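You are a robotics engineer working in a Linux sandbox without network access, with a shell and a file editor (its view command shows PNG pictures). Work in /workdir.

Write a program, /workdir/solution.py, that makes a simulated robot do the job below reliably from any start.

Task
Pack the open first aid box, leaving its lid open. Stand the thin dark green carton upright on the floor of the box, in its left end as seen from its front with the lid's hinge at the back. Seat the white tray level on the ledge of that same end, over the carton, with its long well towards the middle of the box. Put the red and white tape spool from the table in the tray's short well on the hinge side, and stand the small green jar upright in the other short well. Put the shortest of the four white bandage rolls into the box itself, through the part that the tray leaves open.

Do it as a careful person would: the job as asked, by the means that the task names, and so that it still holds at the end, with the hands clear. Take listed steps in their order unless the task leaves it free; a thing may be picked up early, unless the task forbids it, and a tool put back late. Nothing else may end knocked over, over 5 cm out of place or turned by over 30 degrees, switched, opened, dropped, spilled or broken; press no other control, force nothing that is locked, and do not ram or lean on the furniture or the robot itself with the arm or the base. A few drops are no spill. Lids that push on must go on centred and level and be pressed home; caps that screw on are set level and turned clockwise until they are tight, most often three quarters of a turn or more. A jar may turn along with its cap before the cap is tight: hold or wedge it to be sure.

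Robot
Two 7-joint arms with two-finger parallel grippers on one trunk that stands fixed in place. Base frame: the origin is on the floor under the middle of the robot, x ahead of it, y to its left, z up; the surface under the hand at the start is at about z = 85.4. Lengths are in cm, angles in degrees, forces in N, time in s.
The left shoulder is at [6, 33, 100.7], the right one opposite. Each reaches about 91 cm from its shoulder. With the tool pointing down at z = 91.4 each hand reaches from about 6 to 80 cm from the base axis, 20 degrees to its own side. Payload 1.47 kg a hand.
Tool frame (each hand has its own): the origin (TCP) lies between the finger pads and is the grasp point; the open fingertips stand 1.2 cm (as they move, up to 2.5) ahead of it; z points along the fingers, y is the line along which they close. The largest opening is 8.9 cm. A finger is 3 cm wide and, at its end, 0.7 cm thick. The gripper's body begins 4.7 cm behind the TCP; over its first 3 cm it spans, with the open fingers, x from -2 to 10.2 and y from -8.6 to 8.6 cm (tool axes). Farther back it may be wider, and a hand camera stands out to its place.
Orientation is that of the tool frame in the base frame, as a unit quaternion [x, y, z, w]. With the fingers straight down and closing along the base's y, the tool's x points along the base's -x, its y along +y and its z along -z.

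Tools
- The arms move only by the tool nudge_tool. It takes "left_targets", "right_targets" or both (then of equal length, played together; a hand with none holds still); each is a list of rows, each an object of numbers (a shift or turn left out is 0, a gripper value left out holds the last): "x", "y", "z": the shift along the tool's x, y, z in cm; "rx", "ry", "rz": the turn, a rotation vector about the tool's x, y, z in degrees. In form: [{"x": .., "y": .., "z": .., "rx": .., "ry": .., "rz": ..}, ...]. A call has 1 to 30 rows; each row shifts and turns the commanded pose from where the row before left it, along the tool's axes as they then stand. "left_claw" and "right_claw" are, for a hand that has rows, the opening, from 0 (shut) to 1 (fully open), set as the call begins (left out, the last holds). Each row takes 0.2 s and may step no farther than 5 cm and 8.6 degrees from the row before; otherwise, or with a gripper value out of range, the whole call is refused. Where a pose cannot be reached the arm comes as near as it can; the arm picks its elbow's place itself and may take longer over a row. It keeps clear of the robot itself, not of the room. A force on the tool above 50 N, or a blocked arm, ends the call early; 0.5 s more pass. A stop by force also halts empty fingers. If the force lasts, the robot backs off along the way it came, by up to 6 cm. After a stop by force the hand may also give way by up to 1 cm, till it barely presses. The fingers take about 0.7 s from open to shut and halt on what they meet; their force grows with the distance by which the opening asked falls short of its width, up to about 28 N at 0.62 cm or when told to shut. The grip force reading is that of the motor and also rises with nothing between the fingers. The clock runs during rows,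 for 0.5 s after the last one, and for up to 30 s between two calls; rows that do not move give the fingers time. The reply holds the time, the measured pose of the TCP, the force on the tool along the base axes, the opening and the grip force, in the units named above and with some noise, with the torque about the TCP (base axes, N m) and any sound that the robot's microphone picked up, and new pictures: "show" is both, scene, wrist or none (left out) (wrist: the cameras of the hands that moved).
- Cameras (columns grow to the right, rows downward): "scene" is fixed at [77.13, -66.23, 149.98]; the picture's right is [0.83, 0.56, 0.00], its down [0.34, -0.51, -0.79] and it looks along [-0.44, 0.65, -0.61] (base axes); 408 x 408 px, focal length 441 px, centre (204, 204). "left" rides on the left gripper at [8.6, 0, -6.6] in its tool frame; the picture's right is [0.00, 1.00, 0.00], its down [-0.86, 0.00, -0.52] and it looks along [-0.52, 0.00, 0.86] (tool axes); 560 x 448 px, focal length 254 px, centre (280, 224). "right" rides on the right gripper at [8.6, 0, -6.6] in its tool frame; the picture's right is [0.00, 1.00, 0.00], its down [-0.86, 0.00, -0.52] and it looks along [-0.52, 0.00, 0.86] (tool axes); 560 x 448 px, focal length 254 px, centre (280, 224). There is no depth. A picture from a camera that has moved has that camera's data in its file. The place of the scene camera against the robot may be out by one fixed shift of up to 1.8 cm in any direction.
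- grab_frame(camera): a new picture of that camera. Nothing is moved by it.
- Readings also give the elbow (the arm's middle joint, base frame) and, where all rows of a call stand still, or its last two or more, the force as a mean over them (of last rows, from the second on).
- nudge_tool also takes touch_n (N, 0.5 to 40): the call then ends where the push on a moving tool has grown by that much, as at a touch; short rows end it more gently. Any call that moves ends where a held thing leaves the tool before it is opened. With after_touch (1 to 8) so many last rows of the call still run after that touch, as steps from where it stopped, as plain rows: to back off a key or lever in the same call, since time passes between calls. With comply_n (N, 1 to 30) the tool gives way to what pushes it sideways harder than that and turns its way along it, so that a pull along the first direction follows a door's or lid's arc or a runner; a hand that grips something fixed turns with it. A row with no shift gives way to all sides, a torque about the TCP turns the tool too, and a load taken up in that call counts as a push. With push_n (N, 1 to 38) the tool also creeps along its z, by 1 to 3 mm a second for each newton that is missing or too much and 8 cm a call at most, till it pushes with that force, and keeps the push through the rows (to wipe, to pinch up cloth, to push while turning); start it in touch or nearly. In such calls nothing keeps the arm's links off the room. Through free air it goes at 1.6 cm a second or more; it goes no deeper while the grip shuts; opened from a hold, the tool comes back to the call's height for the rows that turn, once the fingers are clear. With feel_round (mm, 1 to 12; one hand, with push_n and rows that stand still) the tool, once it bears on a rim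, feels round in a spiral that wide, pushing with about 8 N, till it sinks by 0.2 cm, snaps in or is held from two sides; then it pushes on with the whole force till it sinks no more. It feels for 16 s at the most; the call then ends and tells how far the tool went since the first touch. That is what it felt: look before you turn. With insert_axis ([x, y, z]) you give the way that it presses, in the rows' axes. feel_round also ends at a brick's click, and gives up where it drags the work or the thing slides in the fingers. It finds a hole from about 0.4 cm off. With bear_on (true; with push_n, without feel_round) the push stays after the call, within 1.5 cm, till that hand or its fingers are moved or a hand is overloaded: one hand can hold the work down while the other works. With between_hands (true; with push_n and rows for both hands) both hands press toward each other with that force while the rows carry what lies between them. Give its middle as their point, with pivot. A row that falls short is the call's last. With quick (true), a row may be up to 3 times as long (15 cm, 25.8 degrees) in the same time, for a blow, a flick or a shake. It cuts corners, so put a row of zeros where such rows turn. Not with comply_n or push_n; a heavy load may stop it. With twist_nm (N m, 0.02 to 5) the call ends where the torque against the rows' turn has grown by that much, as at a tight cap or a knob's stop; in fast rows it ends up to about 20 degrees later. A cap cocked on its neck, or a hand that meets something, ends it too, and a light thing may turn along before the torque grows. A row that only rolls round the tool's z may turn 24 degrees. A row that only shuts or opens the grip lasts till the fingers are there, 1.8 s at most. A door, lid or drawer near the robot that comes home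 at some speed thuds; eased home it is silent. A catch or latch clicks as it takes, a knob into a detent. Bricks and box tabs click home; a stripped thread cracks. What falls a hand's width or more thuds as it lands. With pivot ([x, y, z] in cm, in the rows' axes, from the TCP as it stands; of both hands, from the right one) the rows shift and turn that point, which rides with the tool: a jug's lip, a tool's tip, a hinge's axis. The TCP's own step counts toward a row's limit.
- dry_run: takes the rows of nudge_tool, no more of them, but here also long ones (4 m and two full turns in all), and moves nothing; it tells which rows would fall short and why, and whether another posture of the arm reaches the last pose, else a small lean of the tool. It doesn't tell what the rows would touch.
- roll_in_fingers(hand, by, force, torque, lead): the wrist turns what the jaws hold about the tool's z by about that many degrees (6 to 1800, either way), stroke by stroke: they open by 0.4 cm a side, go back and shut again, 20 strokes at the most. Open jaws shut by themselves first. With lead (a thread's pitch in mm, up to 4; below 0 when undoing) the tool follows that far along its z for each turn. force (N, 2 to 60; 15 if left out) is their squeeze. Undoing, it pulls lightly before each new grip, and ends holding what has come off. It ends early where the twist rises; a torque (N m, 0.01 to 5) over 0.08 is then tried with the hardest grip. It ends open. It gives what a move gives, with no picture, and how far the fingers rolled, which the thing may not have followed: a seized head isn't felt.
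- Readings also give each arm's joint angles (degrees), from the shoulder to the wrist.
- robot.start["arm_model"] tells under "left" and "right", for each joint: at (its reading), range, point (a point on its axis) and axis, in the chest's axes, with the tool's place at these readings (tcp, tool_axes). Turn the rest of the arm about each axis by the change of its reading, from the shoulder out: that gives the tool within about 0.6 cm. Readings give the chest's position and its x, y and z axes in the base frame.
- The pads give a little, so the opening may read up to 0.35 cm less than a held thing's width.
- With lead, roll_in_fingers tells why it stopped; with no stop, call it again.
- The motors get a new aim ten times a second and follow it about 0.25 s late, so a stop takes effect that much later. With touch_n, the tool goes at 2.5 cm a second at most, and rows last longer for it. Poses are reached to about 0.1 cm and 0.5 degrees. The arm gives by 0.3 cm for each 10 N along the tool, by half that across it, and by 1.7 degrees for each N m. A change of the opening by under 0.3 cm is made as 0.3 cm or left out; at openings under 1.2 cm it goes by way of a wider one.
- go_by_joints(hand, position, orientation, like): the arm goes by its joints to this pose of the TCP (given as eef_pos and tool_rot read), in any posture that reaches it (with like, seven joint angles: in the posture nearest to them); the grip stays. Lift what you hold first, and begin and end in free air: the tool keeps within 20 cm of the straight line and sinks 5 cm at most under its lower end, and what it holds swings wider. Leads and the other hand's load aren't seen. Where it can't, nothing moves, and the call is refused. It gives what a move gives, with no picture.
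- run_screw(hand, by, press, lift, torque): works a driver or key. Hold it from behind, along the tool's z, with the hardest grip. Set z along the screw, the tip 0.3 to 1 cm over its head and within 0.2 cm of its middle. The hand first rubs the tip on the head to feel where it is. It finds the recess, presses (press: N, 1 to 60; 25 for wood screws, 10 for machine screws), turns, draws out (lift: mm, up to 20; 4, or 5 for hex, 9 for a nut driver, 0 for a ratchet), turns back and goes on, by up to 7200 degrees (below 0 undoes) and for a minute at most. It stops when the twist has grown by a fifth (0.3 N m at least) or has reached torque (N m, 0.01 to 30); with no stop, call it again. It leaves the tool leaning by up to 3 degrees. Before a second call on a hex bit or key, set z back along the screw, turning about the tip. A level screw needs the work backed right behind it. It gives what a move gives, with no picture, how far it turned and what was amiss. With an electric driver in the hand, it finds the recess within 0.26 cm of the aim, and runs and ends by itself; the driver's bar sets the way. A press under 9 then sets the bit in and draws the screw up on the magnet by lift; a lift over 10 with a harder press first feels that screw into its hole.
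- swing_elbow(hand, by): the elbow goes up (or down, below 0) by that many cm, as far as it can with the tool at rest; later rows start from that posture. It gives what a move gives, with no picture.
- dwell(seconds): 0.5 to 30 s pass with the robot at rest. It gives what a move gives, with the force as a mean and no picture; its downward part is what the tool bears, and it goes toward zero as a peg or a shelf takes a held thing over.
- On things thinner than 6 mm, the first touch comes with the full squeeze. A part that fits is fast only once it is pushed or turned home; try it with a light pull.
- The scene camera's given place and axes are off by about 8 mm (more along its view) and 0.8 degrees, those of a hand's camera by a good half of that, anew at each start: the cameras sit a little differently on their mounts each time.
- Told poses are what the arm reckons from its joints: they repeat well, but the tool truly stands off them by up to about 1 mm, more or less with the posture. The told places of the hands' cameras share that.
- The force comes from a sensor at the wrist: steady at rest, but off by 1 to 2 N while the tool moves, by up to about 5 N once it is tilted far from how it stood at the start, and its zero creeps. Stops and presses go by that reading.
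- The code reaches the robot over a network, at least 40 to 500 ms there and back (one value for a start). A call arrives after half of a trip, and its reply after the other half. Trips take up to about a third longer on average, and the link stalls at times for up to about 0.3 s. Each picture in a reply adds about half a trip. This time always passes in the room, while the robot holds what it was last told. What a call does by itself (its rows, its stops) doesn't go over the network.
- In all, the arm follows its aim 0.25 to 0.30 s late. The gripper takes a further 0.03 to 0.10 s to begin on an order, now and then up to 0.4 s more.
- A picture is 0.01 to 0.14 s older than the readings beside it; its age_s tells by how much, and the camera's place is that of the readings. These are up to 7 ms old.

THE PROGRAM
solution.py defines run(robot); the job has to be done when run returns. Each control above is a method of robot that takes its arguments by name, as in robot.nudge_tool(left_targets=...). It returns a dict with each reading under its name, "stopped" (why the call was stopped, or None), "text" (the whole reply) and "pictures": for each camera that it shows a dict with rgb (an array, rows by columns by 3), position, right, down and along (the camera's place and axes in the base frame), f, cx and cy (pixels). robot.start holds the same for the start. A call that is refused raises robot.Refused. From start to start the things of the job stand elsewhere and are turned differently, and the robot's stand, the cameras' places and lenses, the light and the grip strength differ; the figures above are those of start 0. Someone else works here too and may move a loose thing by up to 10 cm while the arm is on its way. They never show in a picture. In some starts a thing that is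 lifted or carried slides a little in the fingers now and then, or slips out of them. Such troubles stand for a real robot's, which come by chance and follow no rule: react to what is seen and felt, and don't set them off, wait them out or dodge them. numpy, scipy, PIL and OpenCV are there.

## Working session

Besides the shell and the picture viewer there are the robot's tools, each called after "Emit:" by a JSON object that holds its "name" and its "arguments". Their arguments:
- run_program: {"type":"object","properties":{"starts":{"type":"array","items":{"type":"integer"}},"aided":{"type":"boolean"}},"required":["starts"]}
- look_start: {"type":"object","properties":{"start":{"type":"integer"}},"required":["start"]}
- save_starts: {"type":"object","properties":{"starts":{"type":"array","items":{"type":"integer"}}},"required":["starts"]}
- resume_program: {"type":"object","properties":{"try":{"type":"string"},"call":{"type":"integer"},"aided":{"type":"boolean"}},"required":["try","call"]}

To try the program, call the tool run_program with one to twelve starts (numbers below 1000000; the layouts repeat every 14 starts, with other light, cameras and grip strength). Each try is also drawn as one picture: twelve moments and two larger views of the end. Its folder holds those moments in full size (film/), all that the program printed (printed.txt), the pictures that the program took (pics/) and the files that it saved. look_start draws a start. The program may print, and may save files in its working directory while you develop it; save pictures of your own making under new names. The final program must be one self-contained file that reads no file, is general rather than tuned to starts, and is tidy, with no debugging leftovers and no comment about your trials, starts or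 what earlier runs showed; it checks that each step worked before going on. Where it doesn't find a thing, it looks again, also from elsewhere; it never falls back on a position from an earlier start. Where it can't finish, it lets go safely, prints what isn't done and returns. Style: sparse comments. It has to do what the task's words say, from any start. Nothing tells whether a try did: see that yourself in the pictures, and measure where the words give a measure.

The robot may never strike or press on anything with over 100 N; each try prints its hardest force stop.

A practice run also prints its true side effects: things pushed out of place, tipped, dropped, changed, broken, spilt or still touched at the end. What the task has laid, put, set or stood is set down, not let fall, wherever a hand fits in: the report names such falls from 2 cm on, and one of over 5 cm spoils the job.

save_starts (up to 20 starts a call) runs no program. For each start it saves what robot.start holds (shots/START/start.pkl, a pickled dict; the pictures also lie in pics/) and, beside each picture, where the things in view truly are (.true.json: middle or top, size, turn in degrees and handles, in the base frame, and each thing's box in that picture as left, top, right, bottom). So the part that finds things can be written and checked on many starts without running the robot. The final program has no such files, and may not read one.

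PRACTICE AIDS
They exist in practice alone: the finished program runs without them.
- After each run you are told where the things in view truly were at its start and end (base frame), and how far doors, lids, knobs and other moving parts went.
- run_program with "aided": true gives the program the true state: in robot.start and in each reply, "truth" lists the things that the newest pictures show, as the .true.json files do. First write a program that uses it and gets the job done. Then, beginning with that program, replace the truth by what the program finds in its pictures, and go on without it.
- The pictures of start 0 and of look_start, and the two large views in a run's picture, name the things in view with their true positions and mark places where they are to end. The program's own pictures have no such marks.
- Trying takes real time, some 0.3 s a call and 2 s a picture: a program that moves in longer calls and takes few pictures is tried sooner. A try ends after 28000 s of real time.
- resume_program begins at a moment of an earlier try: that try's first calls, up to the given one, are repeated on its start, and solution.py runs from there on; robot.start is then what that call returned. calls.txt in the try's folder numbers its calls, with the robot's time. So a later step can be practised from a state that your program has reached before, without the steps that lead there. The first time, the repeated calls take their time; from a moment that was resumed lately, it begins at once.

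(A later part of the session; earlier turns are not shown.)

```bash
cd /workdir/dev; cat p1_geom.py p2_vision.py
```

```text
"""Packs the open first aid box: carton, tray, tape spool, jar and the shortest bandage roll.

Lengths are in cm and angles in degrees; poses are 4 x 4 matrices in the base frame.
"""
from collections import namedtuple
from copy import copy
from itertools import product

import cv2
import numpy as np
from scipy.optimize import least_squares
from scipy.spatial import cKDTree
from scipy.spatial.transform import Rotation

inv, norm = np.linalg.inv, np.linalg.norm


class Trouble(Exception):
    """A step did not go as planned."""


# ---------------------------------------------------------------- poses

def shift(x=0.0, y=0.0, z=0.0):
    pose = np.eye(4)
    pose[:3, 3] = x, y, z
    return pose


def turn(x=0.0, y=0.0, z=0.0):
    pose = np.eye(4)
    pose[:3, :3] = cv2.Rodrigues(np.radians(np.array([x, y, z], float)))[0]
    return pose


def flat(x, y, z, yaw):
    return shift(x, y, z) @ turn(z=yaw)


def apply(pose, points):
    return np.asarray(points, float) @ pose[:3, :3].T + pose[:3, 3]


def rotvec(pose):
    return Rotation.from_matrix(pose[:3, :3]).as_rotvec(degrees=True)


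def heading(vector):
    return np.degrees(np.arctan2(vector[1], vector[0]))


def tilt(pose):
    return np.degrees(np.arccos(np.clip(pose[2, 2], -1, 1)))


def wrap(angle):
    return (angle + 180) % 360 - 180


def unit(vectors):
    return vectors / np.maximum(norm(vectors, axis=-1, keepdims=True), 1e-9)


def apart(a, b):
    return norm(a[:3, 3] - b[:3, 3])


def pointing(point, yaw, pitch):
    """Tool pose with the fingers down; a positive pitch raises the camera's side."""
    return flat(*point, yaw) @ turn(x=180) @ turn(y=pitch)


# ---------------------------------------------------------------- shapes
# The box's frame lies under its middle, x to its right end and y to the hinge.
# Every other thing has its frame in its middle; the tray's x points to its long well.

FLOOR, LEDGE, RIM = 0.3, 9.25, 12.6
LID = shift(0, 9.0, 12.4) @ turn(x=65)
HALF = {'carton': (3.27, 1.08, 3.08), 'tray': (6.33, 7.4, 1.57), 'spool': (2.1, 2.1, 1.35),
        'jar': (2.15, 2.15, 2.7), 'roll': (3.35, 1.3, 1.25), 'blue carton': (3.1, 3.5, 3.3)}
ROUND = ('spool', 'jar')
TRAY_SEAT = shift(-6.3, 0, LEDGE + 1.57)
TRAY_FLOOR, JAR_NECK = -1.27, 0.8
CARTON_PLACE = -6.3, 0, FLOOR + HALF['carton'][2]
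WELLS = {'spool': (-1.6, 3.55, TRAY_FLOOR + HALF['spool'][2]), 'jar': (-1.6, -3.45, TRAY_FLOOR + HALF['jar'][2])}
TRAY_WALLS = [((0, 7.2, 0), (6.2, 0.2, 1.57)), ((0, -7.2, 0), (6.2, 0.2, 1.57)),
              ((6.15, 0, 0), (0.2, 7.3, 1.57)), ((-6.0, 0, 0), (0.25, 7.3, 1.57)),
              ((2.65, 0, -0.15), (0.12, 7.2, 1.42)), ((-1.7, 0, -0.2), (4.4, 0.12, 1.37))]


def corners(half, centre=(0, 0, 0)):
    return np.array(list(product((-1, 1), repeat=3))) * half + centre


def circle(radius, z, count=36):
    angle = np.arange(count) * 2 * np.pi / count
    return np.c_[radius * np.cos(angle), radius * np.sin(angle), np.full(count, z)]


SOLID = {name: np.array(list(product((-1, 0, 1), (-1, 0, 1), (-1, 1)))) * half for name, half in HALF.items()}
SOLID.update(
    box=corners((13.7, 8.3, RIM / 2), (0, 0, RIM / 2)),
    spool=np.r_[circle(2.1, -1.35), circle(2.1, 1.35)],
    jar=np.r_[circle(1.7, -2.7), circle(2.11, -2.15), circle(2.11, -0.3), circle(1.76, 2.65)],
    roll=np.r_[apply(turn(y=90), np.r_[circle(1.3, -2, 16), circle(1.3, 2, 16)]), corners((3.35, 1.4, 0.05))])


def outside(*excess):
    """Signed distance from a block, given how far the points lie beyond it along each axis."""
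    excess = np.array(excess)
    return norm(np.maximum(excess, 0), axis=0) + np.minimum(excess.max(0), 0)


def block_distance(points, half, centre=(0, 0, 0)):
    return outside(*(abs(points - centre) - half).T)


def beyond_ledge(points):
    """How far points in the box's frame lie outside the ledge's inner edge, seen from above."""
    y = abs(points[..., 1])
    x = abs(points[..., 0]) + 0.89 * np.minimum(y / 6.79, 1) ** 2
    return outside(x - 10.02, y - 4.65) - 2.14


def behind_walls(points, eye):
    """Tells which points in the box's frame are hidden from the eye by its walls."""
    share = (min(RIM, eye[2]) - points[..., 2:]) / np.maximum(eye[2] - points[..., 2:], 1)
    at_rim = beyond_ledge(points + share * (eye - points))
    return (points[..., 2] < RIM - 0.7) & np.where(beyond_ledge(points) < 0.8, at_rim > 0.6, at_rim < 1.6)


def box_distance(points):
    out, z = beyond_ledge(points), points[:, 2]
    lid = apply(inv(LID), points)
    return np.min([outside(np.maximum(0.045 * (z - LEDGE) - out, out - 0.6), z - LEDGE),
                   outside(abs(out - 1.05) - 0.45, abs(z - 10.8) - 1.8),
                   block_distance(lid, (14, 9.1, 3.6), (0, 9.1, -3.1)),
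                   block_distance(lid, (3.8, 1.2, 1.5), (0, 17.2, 1.3))], axis=0)


def thing_distance(name, points):
    if name == 'box':
        return box_distance(points)
    if name == 'tray':
        return np.min([block_distance(points, half, centre) for centre, half in TRAY_WALLS], axis=0)
    if name in ROUND:
        return outside(norm(points[:, :2], axis=1) - HALF[name][0], abs(points[:, 2]) - HALF[name][2])
    return block_distance(points, HALF[name])


def fingertip(opening):
    """How far the fingertips stand ahead of the TCP."""
    return np.sqrt(5.5 ** 2 - (opening / 2 - 0.9) ** 2) - 3.0


def finger_parts(opening):
    """Pad, backing and linkage of both fingers, as point sets in the tool's frame."""
    tip, y = fingertip(opening), opening / 2
    angle = np.arcsin((y - 0.9) / 5.5) + 0.53
    knuckle = np.array([3.5 + 5.35 * np.sin(angle), -9.1 + 5.35 * np.cos(angle)])
    joint = np.array([y + 2.9, tip - 5.5])
    link = [joint, (joint + knuckle) / 2, knuckle, (knuckle + (4.8, -9)) / 2, (1.4, -7.6)]
    parts = [list(product((-1.5, 0, 1.5), (y, y + 0.7), tip - np.array([0, 1.4, 2.8, 4.2]))),
             list(product((-0.95, 0.95), (y + 0.7, y + 1.4), tip - np.array([1.1, 2.6, 4.1]))),
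             [(x, *p) for x in (-0.8, 0.8) for p in link] + list(product((-1.5, 1.5), (y + 0.4, y + 1.8), [tip - 4.3]))]
    return [np.array(part) * (1, side, 1) for part in parts for side in (1, -1)]


def hand_body():
    section = circle(1, 0, 24)[:, :2]
    section = np.sign(section) * abs(section) ** 0.75
    levels = -np.array([4.7, 5.5, 6.5, 7.5, 8.5, 9.5, 10.5, 11.5, 13, 15, 18, 21, 25, 29, 33])
    rings = [np.c_[section * (np.interp(-z, (4.7, 6, 13, 18, 21), (2.3, 3.1, 3.8, 3.8, 4.6)),
                              np.interp(-z, (4.7, 5.5), (4.5, 5.1))), np.full(24, z)] for z in levels]
    camera = apply(shift(9.3, 0, -7.9) @ turn(y=-31), list(product(np.linspace(-1.4, 1.4, 4), repeat=3)))
    bracket = [np.linspace((3.6, y, -11.6), (8, y, -8.6), 7) for y in (-0.5, 0.5)]
    return np.vstack(rings + [camera] + bracket)


HAND_BODY, OPEN = hand_body(), 8.9


def hand_points(opening):
    return np.vstack(finger_parts(opening) + [HAND_BODY])


# ---------------------------------------------------------------- pictures

def blur(image, sigma):
    return cv2.GaussianBlur(image, (0, 0), sigma)


def disc(radius):
    return cv2.getStructuringElement(cv2.MORPH_ELLIPSE, (2 * int(radius) + 1,) * 2)


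def ramp(values, zero, one):
    return np.clip((values - zero) / (one - zero), 0, 1)


def sample(image, pixels):
    rows = pixels.reshape(-1, *pixels.shape[-2:]).astype(np.float32)
    return cv2.remap(image, rows, None, cv2.INTER_LINEAR).reshape(pixels.shape[:-1])


class Camera:
    """What is learnt about a hand's camera: how it sits on its mount, and its white balance."""

    def __init__(self):
        self.mount = np.eye(4)
        self.gain = None


class Picture:
    def __init__(self, shot, camera, tool, opening):
        self.camera, self.tool = camera, tool
        self.raw = shot['rgb'].astype(np.float32)
        self.told = shift(*shot['position'])
        self.told[:3, :3] = np.c_[shot['right'], shot['down'], shot['along']]
        self.focal, self.centre = shot['f'], np.array([shot['cx'], shot['cy']]) - 0.5
        self.fingers = [apply(tool, part) for part in finger_parts(opening)]
        self.channels, self.box = {}, None
        self.mask_hand()

    def mask_hand(self):
        self.free = np.zeros(self.raw.shape[:2], np.uint8)
        self.free[2:-32, 2:-2] = 1
        self.free = self.without(self.fingers, 4).free

    @property
    def pose(self):
        return self.told @ self.camera.mount

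    def project(self, points):
        seen = apply(inv(self.pose), points)
        return seen[..., :2] / np.maximum(seen[..., 2:], 0.5) * self.focal + self.centre

    def at_height(self, pixel, z):
        ray = self.pose[:3, :3] @ np.r_[pixel - self.centre, self.focal]
        return self.pose[:3, 3] + ray * (z - self.pose[2, 3]) / min(ray[2], -1)

    def scale(self, pose):
        """Pixels per cm at that place."""
        return self.focal / max((inv(self.pose) @ pose)[2, 3], 3)

    def walled_off(self, points):
        if self.box is None:
            return np.zeros(points.shape[:-1], bool)
        return behind_walls(apply(inv(self.box), points), (inv(self.box) @ self.pose)[:3, 3])

    def shows(self, points):
        return (sample(self.free, self.project(points)) > 0) & ~self.walled_off(points)

    def without(self, solids, margin=3):
        """The same picture with all that lies behind these point sets left out."""
        covered = np.zeros_like(self.free)
        for points in solids:
            cv2.fillConvexPoly(covered, cv2.convexHull(self.project(points).round().astype(np.int32)), 1)
        other = copy(self)
        other.free = self.free & ~cv2.dilate(covered, disc(margin))
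        return other

    def channel(self, name):
        if name not in self.channels:
            self.channels[name] = CHANNELS[name](*cv2.split(self.raw * self.camera.gain.astype(np.float32)))
        return self.channels[name]


def wood_gain(raw):
    """Gains that bring the table's wood to a standard colour."""
    r, g, b = cv2.split(blur(raw, 2))
    wood = raw[(r > 1.15 * b) & (g > 1.15 * b) & (r > 0.85 * g) & (g > 35)]
    return np.array([0.9, 0.75, 0.45]) / np.percentile(wood, 65, axis=0) if len(wood) > 2000 else np.full(3, 1 / 170)


def ratio(a, b):
    return np.log((blur(a, 1) + 0.04) / (blur(b, 1) + 0.04))


def lightness(r, g, b):
    return 2.5 * np.log((r + g + b) / 3 + 0.1)


def greenness(r, g, b):
    """Zero for wood, white and grey alike."""
    return (ratio(g, r) + 0.33 * ratio(g, b)) * ramp(ratio(g, b), 0.08, 0.2)


def dark_green(r, g, b):
    """With the print filled in."""
    value = 0.35 * ramp((r + g + b) / 3, 0.7, 0.1) + 0.25 * ramp(greenness(r, g, b), 0.02, 0.3)
    return cv2.morphologyEx(value, cv2.MORPH_CLOSE, disc(5))


def whiteness(r, g, b):
    return 1.5 * ramp((b - 0.55 * r) / (b + 0.25), 0, 0.5)


def redness(r, g, b):
    return 0.6 * ramp(ratio(r, g), 0.25, 1.0)


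def blueness(r, g, b):
    return 0.5 * ramp(ratio(b, r), -0.04, 0.2) * ramp(g, 0.1, 0.2)


def coolness(r, g, b):
    """High for the tray, which is bluer than the box, and low again for the blue carton."""
    return 0.4 * ramp(ratio(b, r), BOX_TINT, BOX_TINT + 0.11) * ramp(ratio(b, r), 0.25, 0.1)


def fine_print(r, g, b):
    """Below zero on a plain face."""
    return cv2.morphologyEx(blur(g, 0.7), cv2.MORPH_TOPHAT, disc(4)) - 0.025


BOX_TINT = -0.19
CHANNELS = {'light': lightness, 'white': whiteness, 'green': greenness, 'dark green': dark_green, 'red': redness,
            'blue': blueness, 'cool': coolness, 'print': fine_print,
            'tint': lambda r, g, b: ratio(b, r), 'pink': lambda r, g, b: ratio(r, g) - 0.6 * ratio(g, b),
            'cool white': lambda *rgb: coolness(*rgb) + np.minimum(whiteness(*rgb), 0.5),
            'red or cream': lambda *rgb: np.minimum(3 * redness(*rgb) + whiteness(*rgb), 0.5) - coolness(*rgb)}


# ---------------------------------------------------------------- outlines
# An outline runs anticlockwise; its sign is 1 where the channel is brighter inside.

def quarter(length, width, radius, bow):
    arc = np.radians(np.linspace(0, 90, 9))
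    y = np.r_[np.linspace(0.25, width - radius, 9)[:-1], width - radius * (1 - np.sin(arc)), np.full(16, width)]
    x = np.r_[np.full(8, length), length - radius * (1 - np.cos(arc)), np.linspace(length - radius, 0.25, 17)[1:]]
    return np.c_[x - bow * (y / width) ** 2 * np.minimum(x / (length - radius), 1), y]


def left_end(*shape):
    return np.r_[quarter(*shape)[::-1] * (-1, 1), -quarter(*shape)]


def edge(z, *lines):
    """Points and tangents of level lines."""
    lines = [np.c_[line, np.full(len(line), z)] for line in lines]
    return np.vstack(lines), np.vstack([unit(np.gradient(line, axis=0)) for line in lines])


def box_ring(z, *shape):
    return edge(z, left_end(*shape), -left_end(*shape))


def tray_ring(z, back, front, width, radius):
    return edge(z, left_end(back + front, width, radius, 0.89) + (front, 0),
                np.linspace((front, 0.3 - width), (front, width - 0.3), 25))


RIM_OUTSIDE = box_ring(12.29, 13.67, 8.29, 2.98, 0.9)
RIM_INSIDE = box_ring(12.03, 13.02, 7.65, 2.69, 0.91)
BOX_BANDS = [(box_ring(9.32, 12.7, 7.32, 2.48, 0.89), 1), (box_ring(9.25, 12.16, 6.79, 2.14, 0.89), -1),
             (box_ring(0.44, 11.76, 6.37, 1.88, 0.9), 1), (box_ring(0.05, 11.21, 5.84, 1.56, 0.89), -1)]
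TRAY_OUTSIDE = tray_ring(1.57, 6.29, 6.37, 7.42, 2.53)
TRAY_INSIDE = tray_ring(1.57, 6.09, 6.17, 7.2, 2.38)
TRAY_BOTTOM = tray_ring(-1.24, 5.77, 5.86, 6.88, 2.21)
TRAY_HULL = np.r_[TRAY_OUTSIDE[0], tray_ring(-1.5, 5.95, 6.04, 7.08, 2.35)[0]]
TRAY_POSTS = TRAY_HULL.reshape(2, -1, 3)[:, ::5].reshape(-1, 3)
TRAY_CROSS_WALL = edge(1.32, np.linspace((2.76, -6.6), (2.76, 6.6), 22), np.linspace((2.55, 6.6), (2.55, -6.6), 22))
TRAY_MIDDLE_WALL = edge(1.12, np.linspace((2.2, 0.13), (-5.5, 0.13), 18), np.linspace((-5.5, -0.13), (2.2, -0.13), 18))


def inward(ring, eye):
    """How far the eye stands inside each point's wall."""
    return np.cross(ring[1], eye - ring[0])[:, 2]


def only(ring, keep):
    return ring[0][keep], ring[1][keep]


def box_edges(eye):
    return [(RIM_OUTSIDE, 'white', 1), (RIM_INSIDE, 'light', -1),
            *((only(ring, ~behind_walls(ring[0], eye)), 'light', sign) for ring, sign in BOX_BANDS)]


def tray_edges(eye):
    outline = silhouette(TRAY_HULL, eye, 100), 'cool white', 1
    if eye[2] < 5:
        return [outline]
    return [outline, (only(TRAY_INSIDE, inward(TRAY_INSIDE, eye) > 1), 'light', -1),
            (only(TRAY_BOTTOM, inward(TRAY_BOTTOM, eye) > 1), 'light', 1),
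            (TRAY_CROSS_WALL, 'light', 1), (TRAY_MIDDLE_WALL, 'light', 1)]


def rectangle(z, length, width):
    ends = np.array([(1, -1), (1, 1), (-1, 1), (-1, -1), (1, -1)]) * (length, width)
    return edge(z, *(np.linspace(a, b, 14)[1:-1] for a, b in zip(ends, ends[1:])))


def finger_edges():
    lines = np.array([[(-1.4, -4.44, -1.8), (-1.4, -4.44, 0.8)], [(-1.1, -4.5, 1.1), (1.1, -4.5, 1.1)],
                      [(1.45, -4.7, 1.1), (1.45, -5.0, 1.1)], [(1.45, -5.24, 0.9), (1.45, -5.24, 0.2)]])
< truncated lines 399-422 >
...     return tray_edges(eye)
    if name == 'blue carton':
        return [(rectangle(3.3, 3.1, 3.5), 'blue', 1)]
    if name == 'spool' and abs(unit(eye)[2]) > 0.55:
        return [(silhouette(circle(1.77, np.copysign(1.31, eye[2])), eye), 'red', 1)]
    solid = SOLID[name]
    if name == 'carton' and norm(eye) > 8:
        # A face that is seen at a grazing angle mirrors its surroundings.
        solid = solid[(np.sign(solid) * (eye - solid)).max(axis=1) > 0.22 * norm(eye)]
    outline = silhouette(solid, eye)
    if name == 'jar':
        outline = only(outline, abs(outline[0][:, 2] - JAR_NECK) > 0.7)
    return [(outline, {'spool': 'red or cream', 'roll': 'white'}.get(name, 'dark green'), 1)]


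# ---------------------------------------------------------------- fitting

class Match:
    """A thing's edges in one picture, sought within `reach` cm of where the pose puts them."""

    def __init__(self, picture, name, pose, reach):
        self.picture, self.sought = picture, 0
        reach = np.clip(round(reach * picture.scale(pose)), 2, 24)
        across = np.arange(-reach - 1.5, reach + 1.6, 0.5)
        found = [np.zeros((0, 7))]
        for (points, tangents), channel, sign in edges_of(name, (inv(pose) @ picture.pose)[:3, 3]):
            if len(points):
                pixels = picture.project(apply(pose, points))
                along = unit(picture.project(apply(pose, points + 0.01 * tangents)) - pixels)
                normals = along[:, ::-1] * (1, -1)
                lines = pixels[:, None] + normals[:, None] * across[:, None]
                profile = np.mean([sample(picture.channel(channel), lines + along[:, None] * side)
                                   for side in (-1.5, -0.5, 0.5, 1.5)], axis=0)
                free = sample(picture.free, lines) > 0
                slope = sign * (profile[:, 4:] - profile[:, :-4]) * (free[:, 4:] & free[:, :-4])
                peak = slope[:, 1:-1].argmax(axis=1) + 1
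                before, top, after = (slope[np.arange(len(peak)), peak + i] for i in (-1, 0, 1))
                offset = across[peak + 2] + 0.25 * (before - after) / np.minimum(before - 2 * top + after, -1e-4)
                shown = free[:, len(across) // 2 - 4] & free[:, len(across) // 2 + 4]
                shown &= ~picture.walled_off(apply(pose, points))
                good = shown & (top > 0.05) & (top >= np.maximum(before, after)) & (np.minimum(before, after) > 0)
                found.append(np.c_[points, pixels + normals * offset[:, None], normals][good])
                self.sought += shown.sum()
        self.points, self.pixels, self.normals = np.split(np.vstack(found), (3, 5), axis=1)

    def misses(self, pose):
        return ((self.picture.project(apply(pose, self.points)) - self.pixels) * self.normals).sum(axis=1)


def nudged(pose, change):
    """Shifts a pose along the base's axes and turns it about its own origin."""
    return shift(*pose[:3, 3] + change[:3]) @ turn(*change[3:]) @ shift(*-pose[:3, 3]) @ pose


def softened(misses, scale):
    return np.sign(misses) * np.sqrt(np.log1p((misses / scale) ** 2))


def support(pictures, name, pose):
    """The share of the thing's visible edges that lie where the pose puts them."""
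    matches = [Match(picture, name, pose, 0.2) for picture in pictures]
    hits = [m.points[abs(m.misses(pose)) < max(1.2, 0.13 * m.picture.scale(pose)), 0] for m in matches]
    hits, sought = np.concatenate(hits + [[]]), max(sum(m.sought for m in matches), 25)
    if name == 'roll':
        # A longer roll fits as well, but only at one end.
        return min(len(hits), 9 * (hits > 3.2).sum(), 9 * (hits < -3.2).sum()) / sought
    return len(hits) / sought


LEVEL, LOOSE = (1, 1, 0, 0, 0, 15), (1, 1, 1, 15, 15, 15)


def fit(pictures, name, pose, slack, reaches=(0.8, 0.4, 0.2)):
    """Moves the pose onto the edges; `slack` is how freely it may shift and turn."""
    change, slack = np.zeros(np.count_nonzero(slack)), np.diag(slack)[np.flatnonzero(slack)]
    for reach in reaches:
        matches = [Match(picture, name, nudged(pose, change @ slack), reach) for picture in pictures]
        scales = [0.4 + 0.3 * reach * picture.scale(pose) for picture in pictures]

        def residuals(values):
            moved = nudged(pose, values @ slack)
            return np.concatenate([softened(m.misses(moved), scale) for m, scale in zip(matches, scales)] + [values])
        change = least_squares(residuals, change, max_nfev=10, xtol=1e-3).x
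    return nudged(pose, change @ slack)


def best_fit(pictures, name, poses, slack, reaches=(0.6, 0.3, 0.2)):
    """Support and pose of the best of several fits."""
    fits = [fit(pictures, name, pose, slack, reaches) for pose in poses]
    return max(((support(pictures, name, pose), pose) for pose in fits), key=lambda result: result[0])


def calibrate(camera, pictures, box):
    """Fits the box's pose together with the way the camera sits on its mount."""
    rims, tips = [], []
    for picture in pictures:
        nearby = [box @ shift(x, y) for x, y in ((0, 0), (0.8, 0.8), (0.8, -0.8), (-0.8, 0.8), (-0.8, -0.8))]
        rims.append(Match(picture, 'box', best_fit([picture], 'box', nearby, (1, 1, 1, 1, 1, 3))[1], 0.2))
        picture.free[:] = 1
        tips.append(Match(picture, 'fingers', fit([picture], 'fingers', picture.tool, np.ones(6)), 0.2))

    def residuals(values):
        camera.mount = nudged(np.eye(4), values[4:])
        return np.concatenate([m.misses(box @ flat(*values[:4])) for m in rims]
                              + [m.misses(m.picture.tool) for m in tips] + [3 * values[4:]] * 9)
    values = least_squares(residuals, np.zeros(10), loss='soft_l1').x
    camera.mount = nudged(np.eye(4), values[4:])
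    inside = plan_grid(box @ shift(z=RIM), 12, 7, 0.3)
    tint = np.median([sample(picture.channel('tint'), picture.project(inside)) for picture in pictures])
    camera.gain *= np.exp((tint - BOX_TINT) * np.array([0.53, 0, -0.53]))
    for picture in pictures:
        picture.channels.clear()
        picture.mask_hand()
    return box @ flat(*values[:4])


# ---------------------------------------------------------------- finding

def search_outline(picture, ring, z, yaws, count=4, density=2.5):
    """The likeliest level poses of a white outline whose frame lies at height z."""
    x, y = np.meshgrid(np.arange(5, 95, 1 / density), np.arange(-65, 55, 1 / density))
    grid = np.dstack([x, y, np.full_like(x, z + ring[0][0, 2])])
    pixels = picture.project(grid)
    plan = blur(sample(blur(picture.channel('white'), 1), pixels), 0.7)
    slope = np.dstack(np.gradient(plan)[::-1]) * cv2.erode(sample(picture.free, pixels), disc(2))[..., None]
    slope = (slope / (norm(slope, axis=2, keepdims=True) + 0.06)).astype(np.float32)
    size = int(norm(ring[0][:, :2], axis=1).max() * density) + 2
    scores = []
    for yaw in yaws:
        cells = (apply(turn(z=yaw), ring[0])[:, :2] * density).round().astype(int) + size
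        stamp = np.zeros((2 * size + 1, 2 * size + 1, 2), np.float32)
        np.add.at(stamp, (cells[:, 1], cells[:, 0]), apply(turn(z=yaw + 90), ring[1])[:, :2])
        scores.append(cv2.matchTemplate(slope, stamp, cv2.TM_CCORR))
    scores, poses = np.array(scores), []
    for _ in range(count):
        k, row, column = np.unravel_index(scores.argmax(), scores.shape)
        poses.append(flat(*grid[row + size, column + size, :2], z, yaws[k]))
        scores[abs(wrap(yaws - yaws[k])) < 40, max(row - 5, 0):row + 6, max(column - 5, 0):column + 6] = 0
    return poses


def search_blobs(picture, name, level):
    """Poses in which the thing could stand or lie on that level, wherever its colour shows."""
    channel, threshold = {'spool': ('red', 0.04), 'blue carton': ('blue', 0.25)}.get(name, ('green', 0.07))
    mask = (blur(picture.channel(channel), 2.5) > threshold) & picture.free
    rests = [(HALF[name][2], turn(z=yaw)) for yaw in ((0,) if name in ROUND else range(0, 180, 30))]
    if name == 'jar':
        rests += [(HALF[name][2], turn(x=180))] + [(2.05, turn(z=yaw) @ turn(x=96)) for yaw in range(0, 360, 45)]
    elif name == 'blue carton':
        rests += [(above + 2.5, shift(z=-2.5) @ rest) for above, rest in rests]
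    else:
        rests += [(HALF[name][1], turn(z=yaw) @ turn(x=90)) for yaw in range(0, 180, 45)]
    if name == 'spool':
        mask = cv2.morphologyEx(mask, cv2.MORPH_CLOSE, disc(7))
    poses = []
    for left, top, width, height, area in cv2.connectedComponentsWithStats(mask)[2][1:]:
        for above, rest in rests:
            pose = shift(*picture.at_height(np.array([left + width / 2, top + height / 2]), level + above)) @ rest
            if 2.5 < area / picture.scale(pose) ** 2 < 130 and 15 < pose[0, 3] < 90 and abs(pose[1, 3]) < 60:
                poses.append(pose)
    return poses


def guesses(pictures, name, levels):
    """Poses in which the thing may be resting on one of these levels."""
    for picture, level in product(pictures, levels):
        if name == 'box':
            yield from search_outline(picture, RIM_OUTSIDE, level, np.arange(-180, 0, 3), 2)
        elif name == 'tray':
            yield from search_outline(picture, TRAY_OUTSIDE, level + HALF[name][2], np.arange(0, 360, 5), 4)
        elif name == 'roll':
            yield from search_outline(picture, rectangle(0, 3.35, 1.38), level + HALF[name][2], np.arange(-90, 90, 10), 4)
        else:
            yield from search_blobs(picture, name, level)


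def tumbled_tray(pictures, near, count=4000):
    """Poses of any tilt around that point in which the tray fills its patch of colour in all the pictures."""
    gaps, random = [], np.random.default_rng(len(pictures))
    for picture in pictures:
        beside = picture.without([apply(picture.box, SOLID['box'])]).free > 0
        mask = (blur(picture.channel('cool'), 1.5) > 0.17) | (beside & (picture.channel('white') > 0.25))
        mask = cv2.medianBlur(mask.astype(np.uint8), 9)
        gap = cv2.distanceTransform(1 - mask, cv2.DIST_L2, 3) - cv2.distanceTransform(mask, cv2.DIST_L2, 3)
        gaps.append(gap / picture.scale(shift(*near)))

    def miss(picture, gap, points):
        """Each piece of wall has either its top or its foot on the outline."""
        off = sample(gap, picture.project(points)).reshape(len(points), 2, -1).max(axis=1)
        return np.where(picture.shows(points).reshape(len(points), 2, -1).all(axis=1), abs(np.clip(off, -2, 5)), 1)

    def cost(places, turns):
        points = TRAY_POSTS @ turns.transpose(0, 2, 1) + places[:, None]
        local = apply(inv(pictures[0].box), points.reshape(-1, 3))
        sunk = np.clip(-np.minimum(box_distance(local), local[:, 2]), 0, 5).reshape(len(places), -1)
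        return np.mean([miss(*view, points) for view in zip(pictures, gaps)], axis=(0, 2)) + sunk.mean(axis=1)

    places = near + random.uniform(-1, 1, (count, 3)) * (15, 15, 8)
    turns = Rotation.from_quat(random.normal(size=(count, 4))).as_matrix()
    costs = cost(places, turns)
    for spread in np.geomspace(2, 0.1, 150):
        trial = (places + spread * random.normal(size=places.shape),
                 Rotation.from_rotvec(spread / 6 * random.normal(size=places.shape)).as_matrix() @ turns)
        trial_costs = cost(*trial)
        better = trial_costs < costs
        places[better], turns[better], costs[better] = trial[0][better], trial[1][better], trial_costs[better]
        keep = costs.argsort()[:max(int(0.95 * len(costs)), 60)]
        places, turns, costs = places[keep], turns[keep], costs[keep]
    # Its outline hardly tells which way round it is.
    return [shift(*places[i]) @ turn(*rotvec(turns[i])) @ turn(z=yaw) @ turn(x=180 * (turns[i, 2, 2] < 0))
            for i, yaw in product((0, 1, 2, 4, 8, 16, 32), range(0, 360, 90))]


def find(pictures, name, poses, slack=LEVEL, least=0.66):
    """Fits the thing from each of these poses; returns the best fit, or None if none has that much support."""
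    tried, best = [], None
    for guess in poses:
        if any(apart(guess, other) < 1 and abs(guess - other)[:3, :3].max() < 0.1 for other in tried):
            continue
        tried.append(guess)
        views = [picture for picture in pictures if picture.shows(apply(guess, SOLID[name])).mean() > 0.6]
        if len(views) > (slack is LOOSE):
            pose = fit(views, name, guess, slack, (1.4, 0.7, 0.3, 0.2))
            score = support(views, name, pose) - 0.08 * (tilt(pose) > 45) - 0.1 * (len(views) < len(pictures[:2]))
            if score > least:
                best, least = pose, score
    return best


def top_by_print(pictures, name, pose):
    """Turns the frame of the carton or spool so that z points to its top, where the title is printed."""
    if name == 'carton':
        title = np.array([*product(np.arange(-2.4, 2.4, 0.1), np.arange(-0.7, 0.7, 0.1), [HALF[name][2]]),
                          *product(np.arange(-1.5, 1.5, 0.1), (1.1, -1.1), np.arange(1.8, 2.4, 0.1))])
        channel, step, normals = 'print', 90, np.trunc(title / HALF[name])
    else:
        title = np.vstack([circle(2.1, z, 120) for z in (0.2, 0.35, 0.5)])
        channel, step, normals = 'pink', 180, unit(title * (1, 1, 0))

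    def ink(angle):
        turned, values = pose @ turn(y=angle), []
        for picture in pictures:
            points = apply(turned, title)
            seen = picture.shows(points) & (normals @ unit((inv(turned) @ picture.pose)[:3, 3]) > 0.3)
            values.extend(sample(picture.channel(channel), picture.project(points))[seen])
        return sum(values) + 0.004 * len(values) * (angle == 0)
    return pose @ turn(y=max(range(0, 360, step), key=ink))


def plan_grid(pose, length, width, step):
    x, y = np.meshgrid(np.arange(-length, length, step), np.arange(-width, width, step))
    return apply(pose, np.dstack([x, y, np.zeros_like(x)]))


def roll_on_floor(picture):
    """Where a roll lies in the box, or None; it is bluer than the floor, through which the table shows."""
    grid = plan_grid(picture.box @ shift(z=FLOOR + HALF['roll'][2]), 11.6, 6.2, 0.2)
    seen = picture.shows(grid)
    if seen.sum() < 500:
        return None
    tint = sample(blur(picture.channel('tint'), 2), picture.project(grid))
    bluer = (seen & (tint > np.percentile(tint[seen], 35) + 0.04)).astype(np.uint8)
    points = grid[cv2.morphologyEx(bluer, cv2.MORPH_OPEN, disc(4)) > 0]
    if len(points) < 120:
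        return None
    return flat(*points.mean(axis=0), heading(np.linalg.eigh(np.cov(points[:, :2].T))[1][:, 1]))


def white_clutter(pictures, name, pose, table):
    """Points in the white things that lie around this one."""
    grid = plan_grid(shift(*pose[:2, 3], table + 1.3), 12, 12, 0.4)
    white = np.min([sample(p.channel('white') * p.free, p.project(grid)) for p in pictures], axis=0) > 0.6
    points = grid[cv2.erode(white.astype(np.uint8), disc(2)) > 0]
    return cKDTree(points[thing_distance(name, apply(inv(pose), points)) > 0.5])
```

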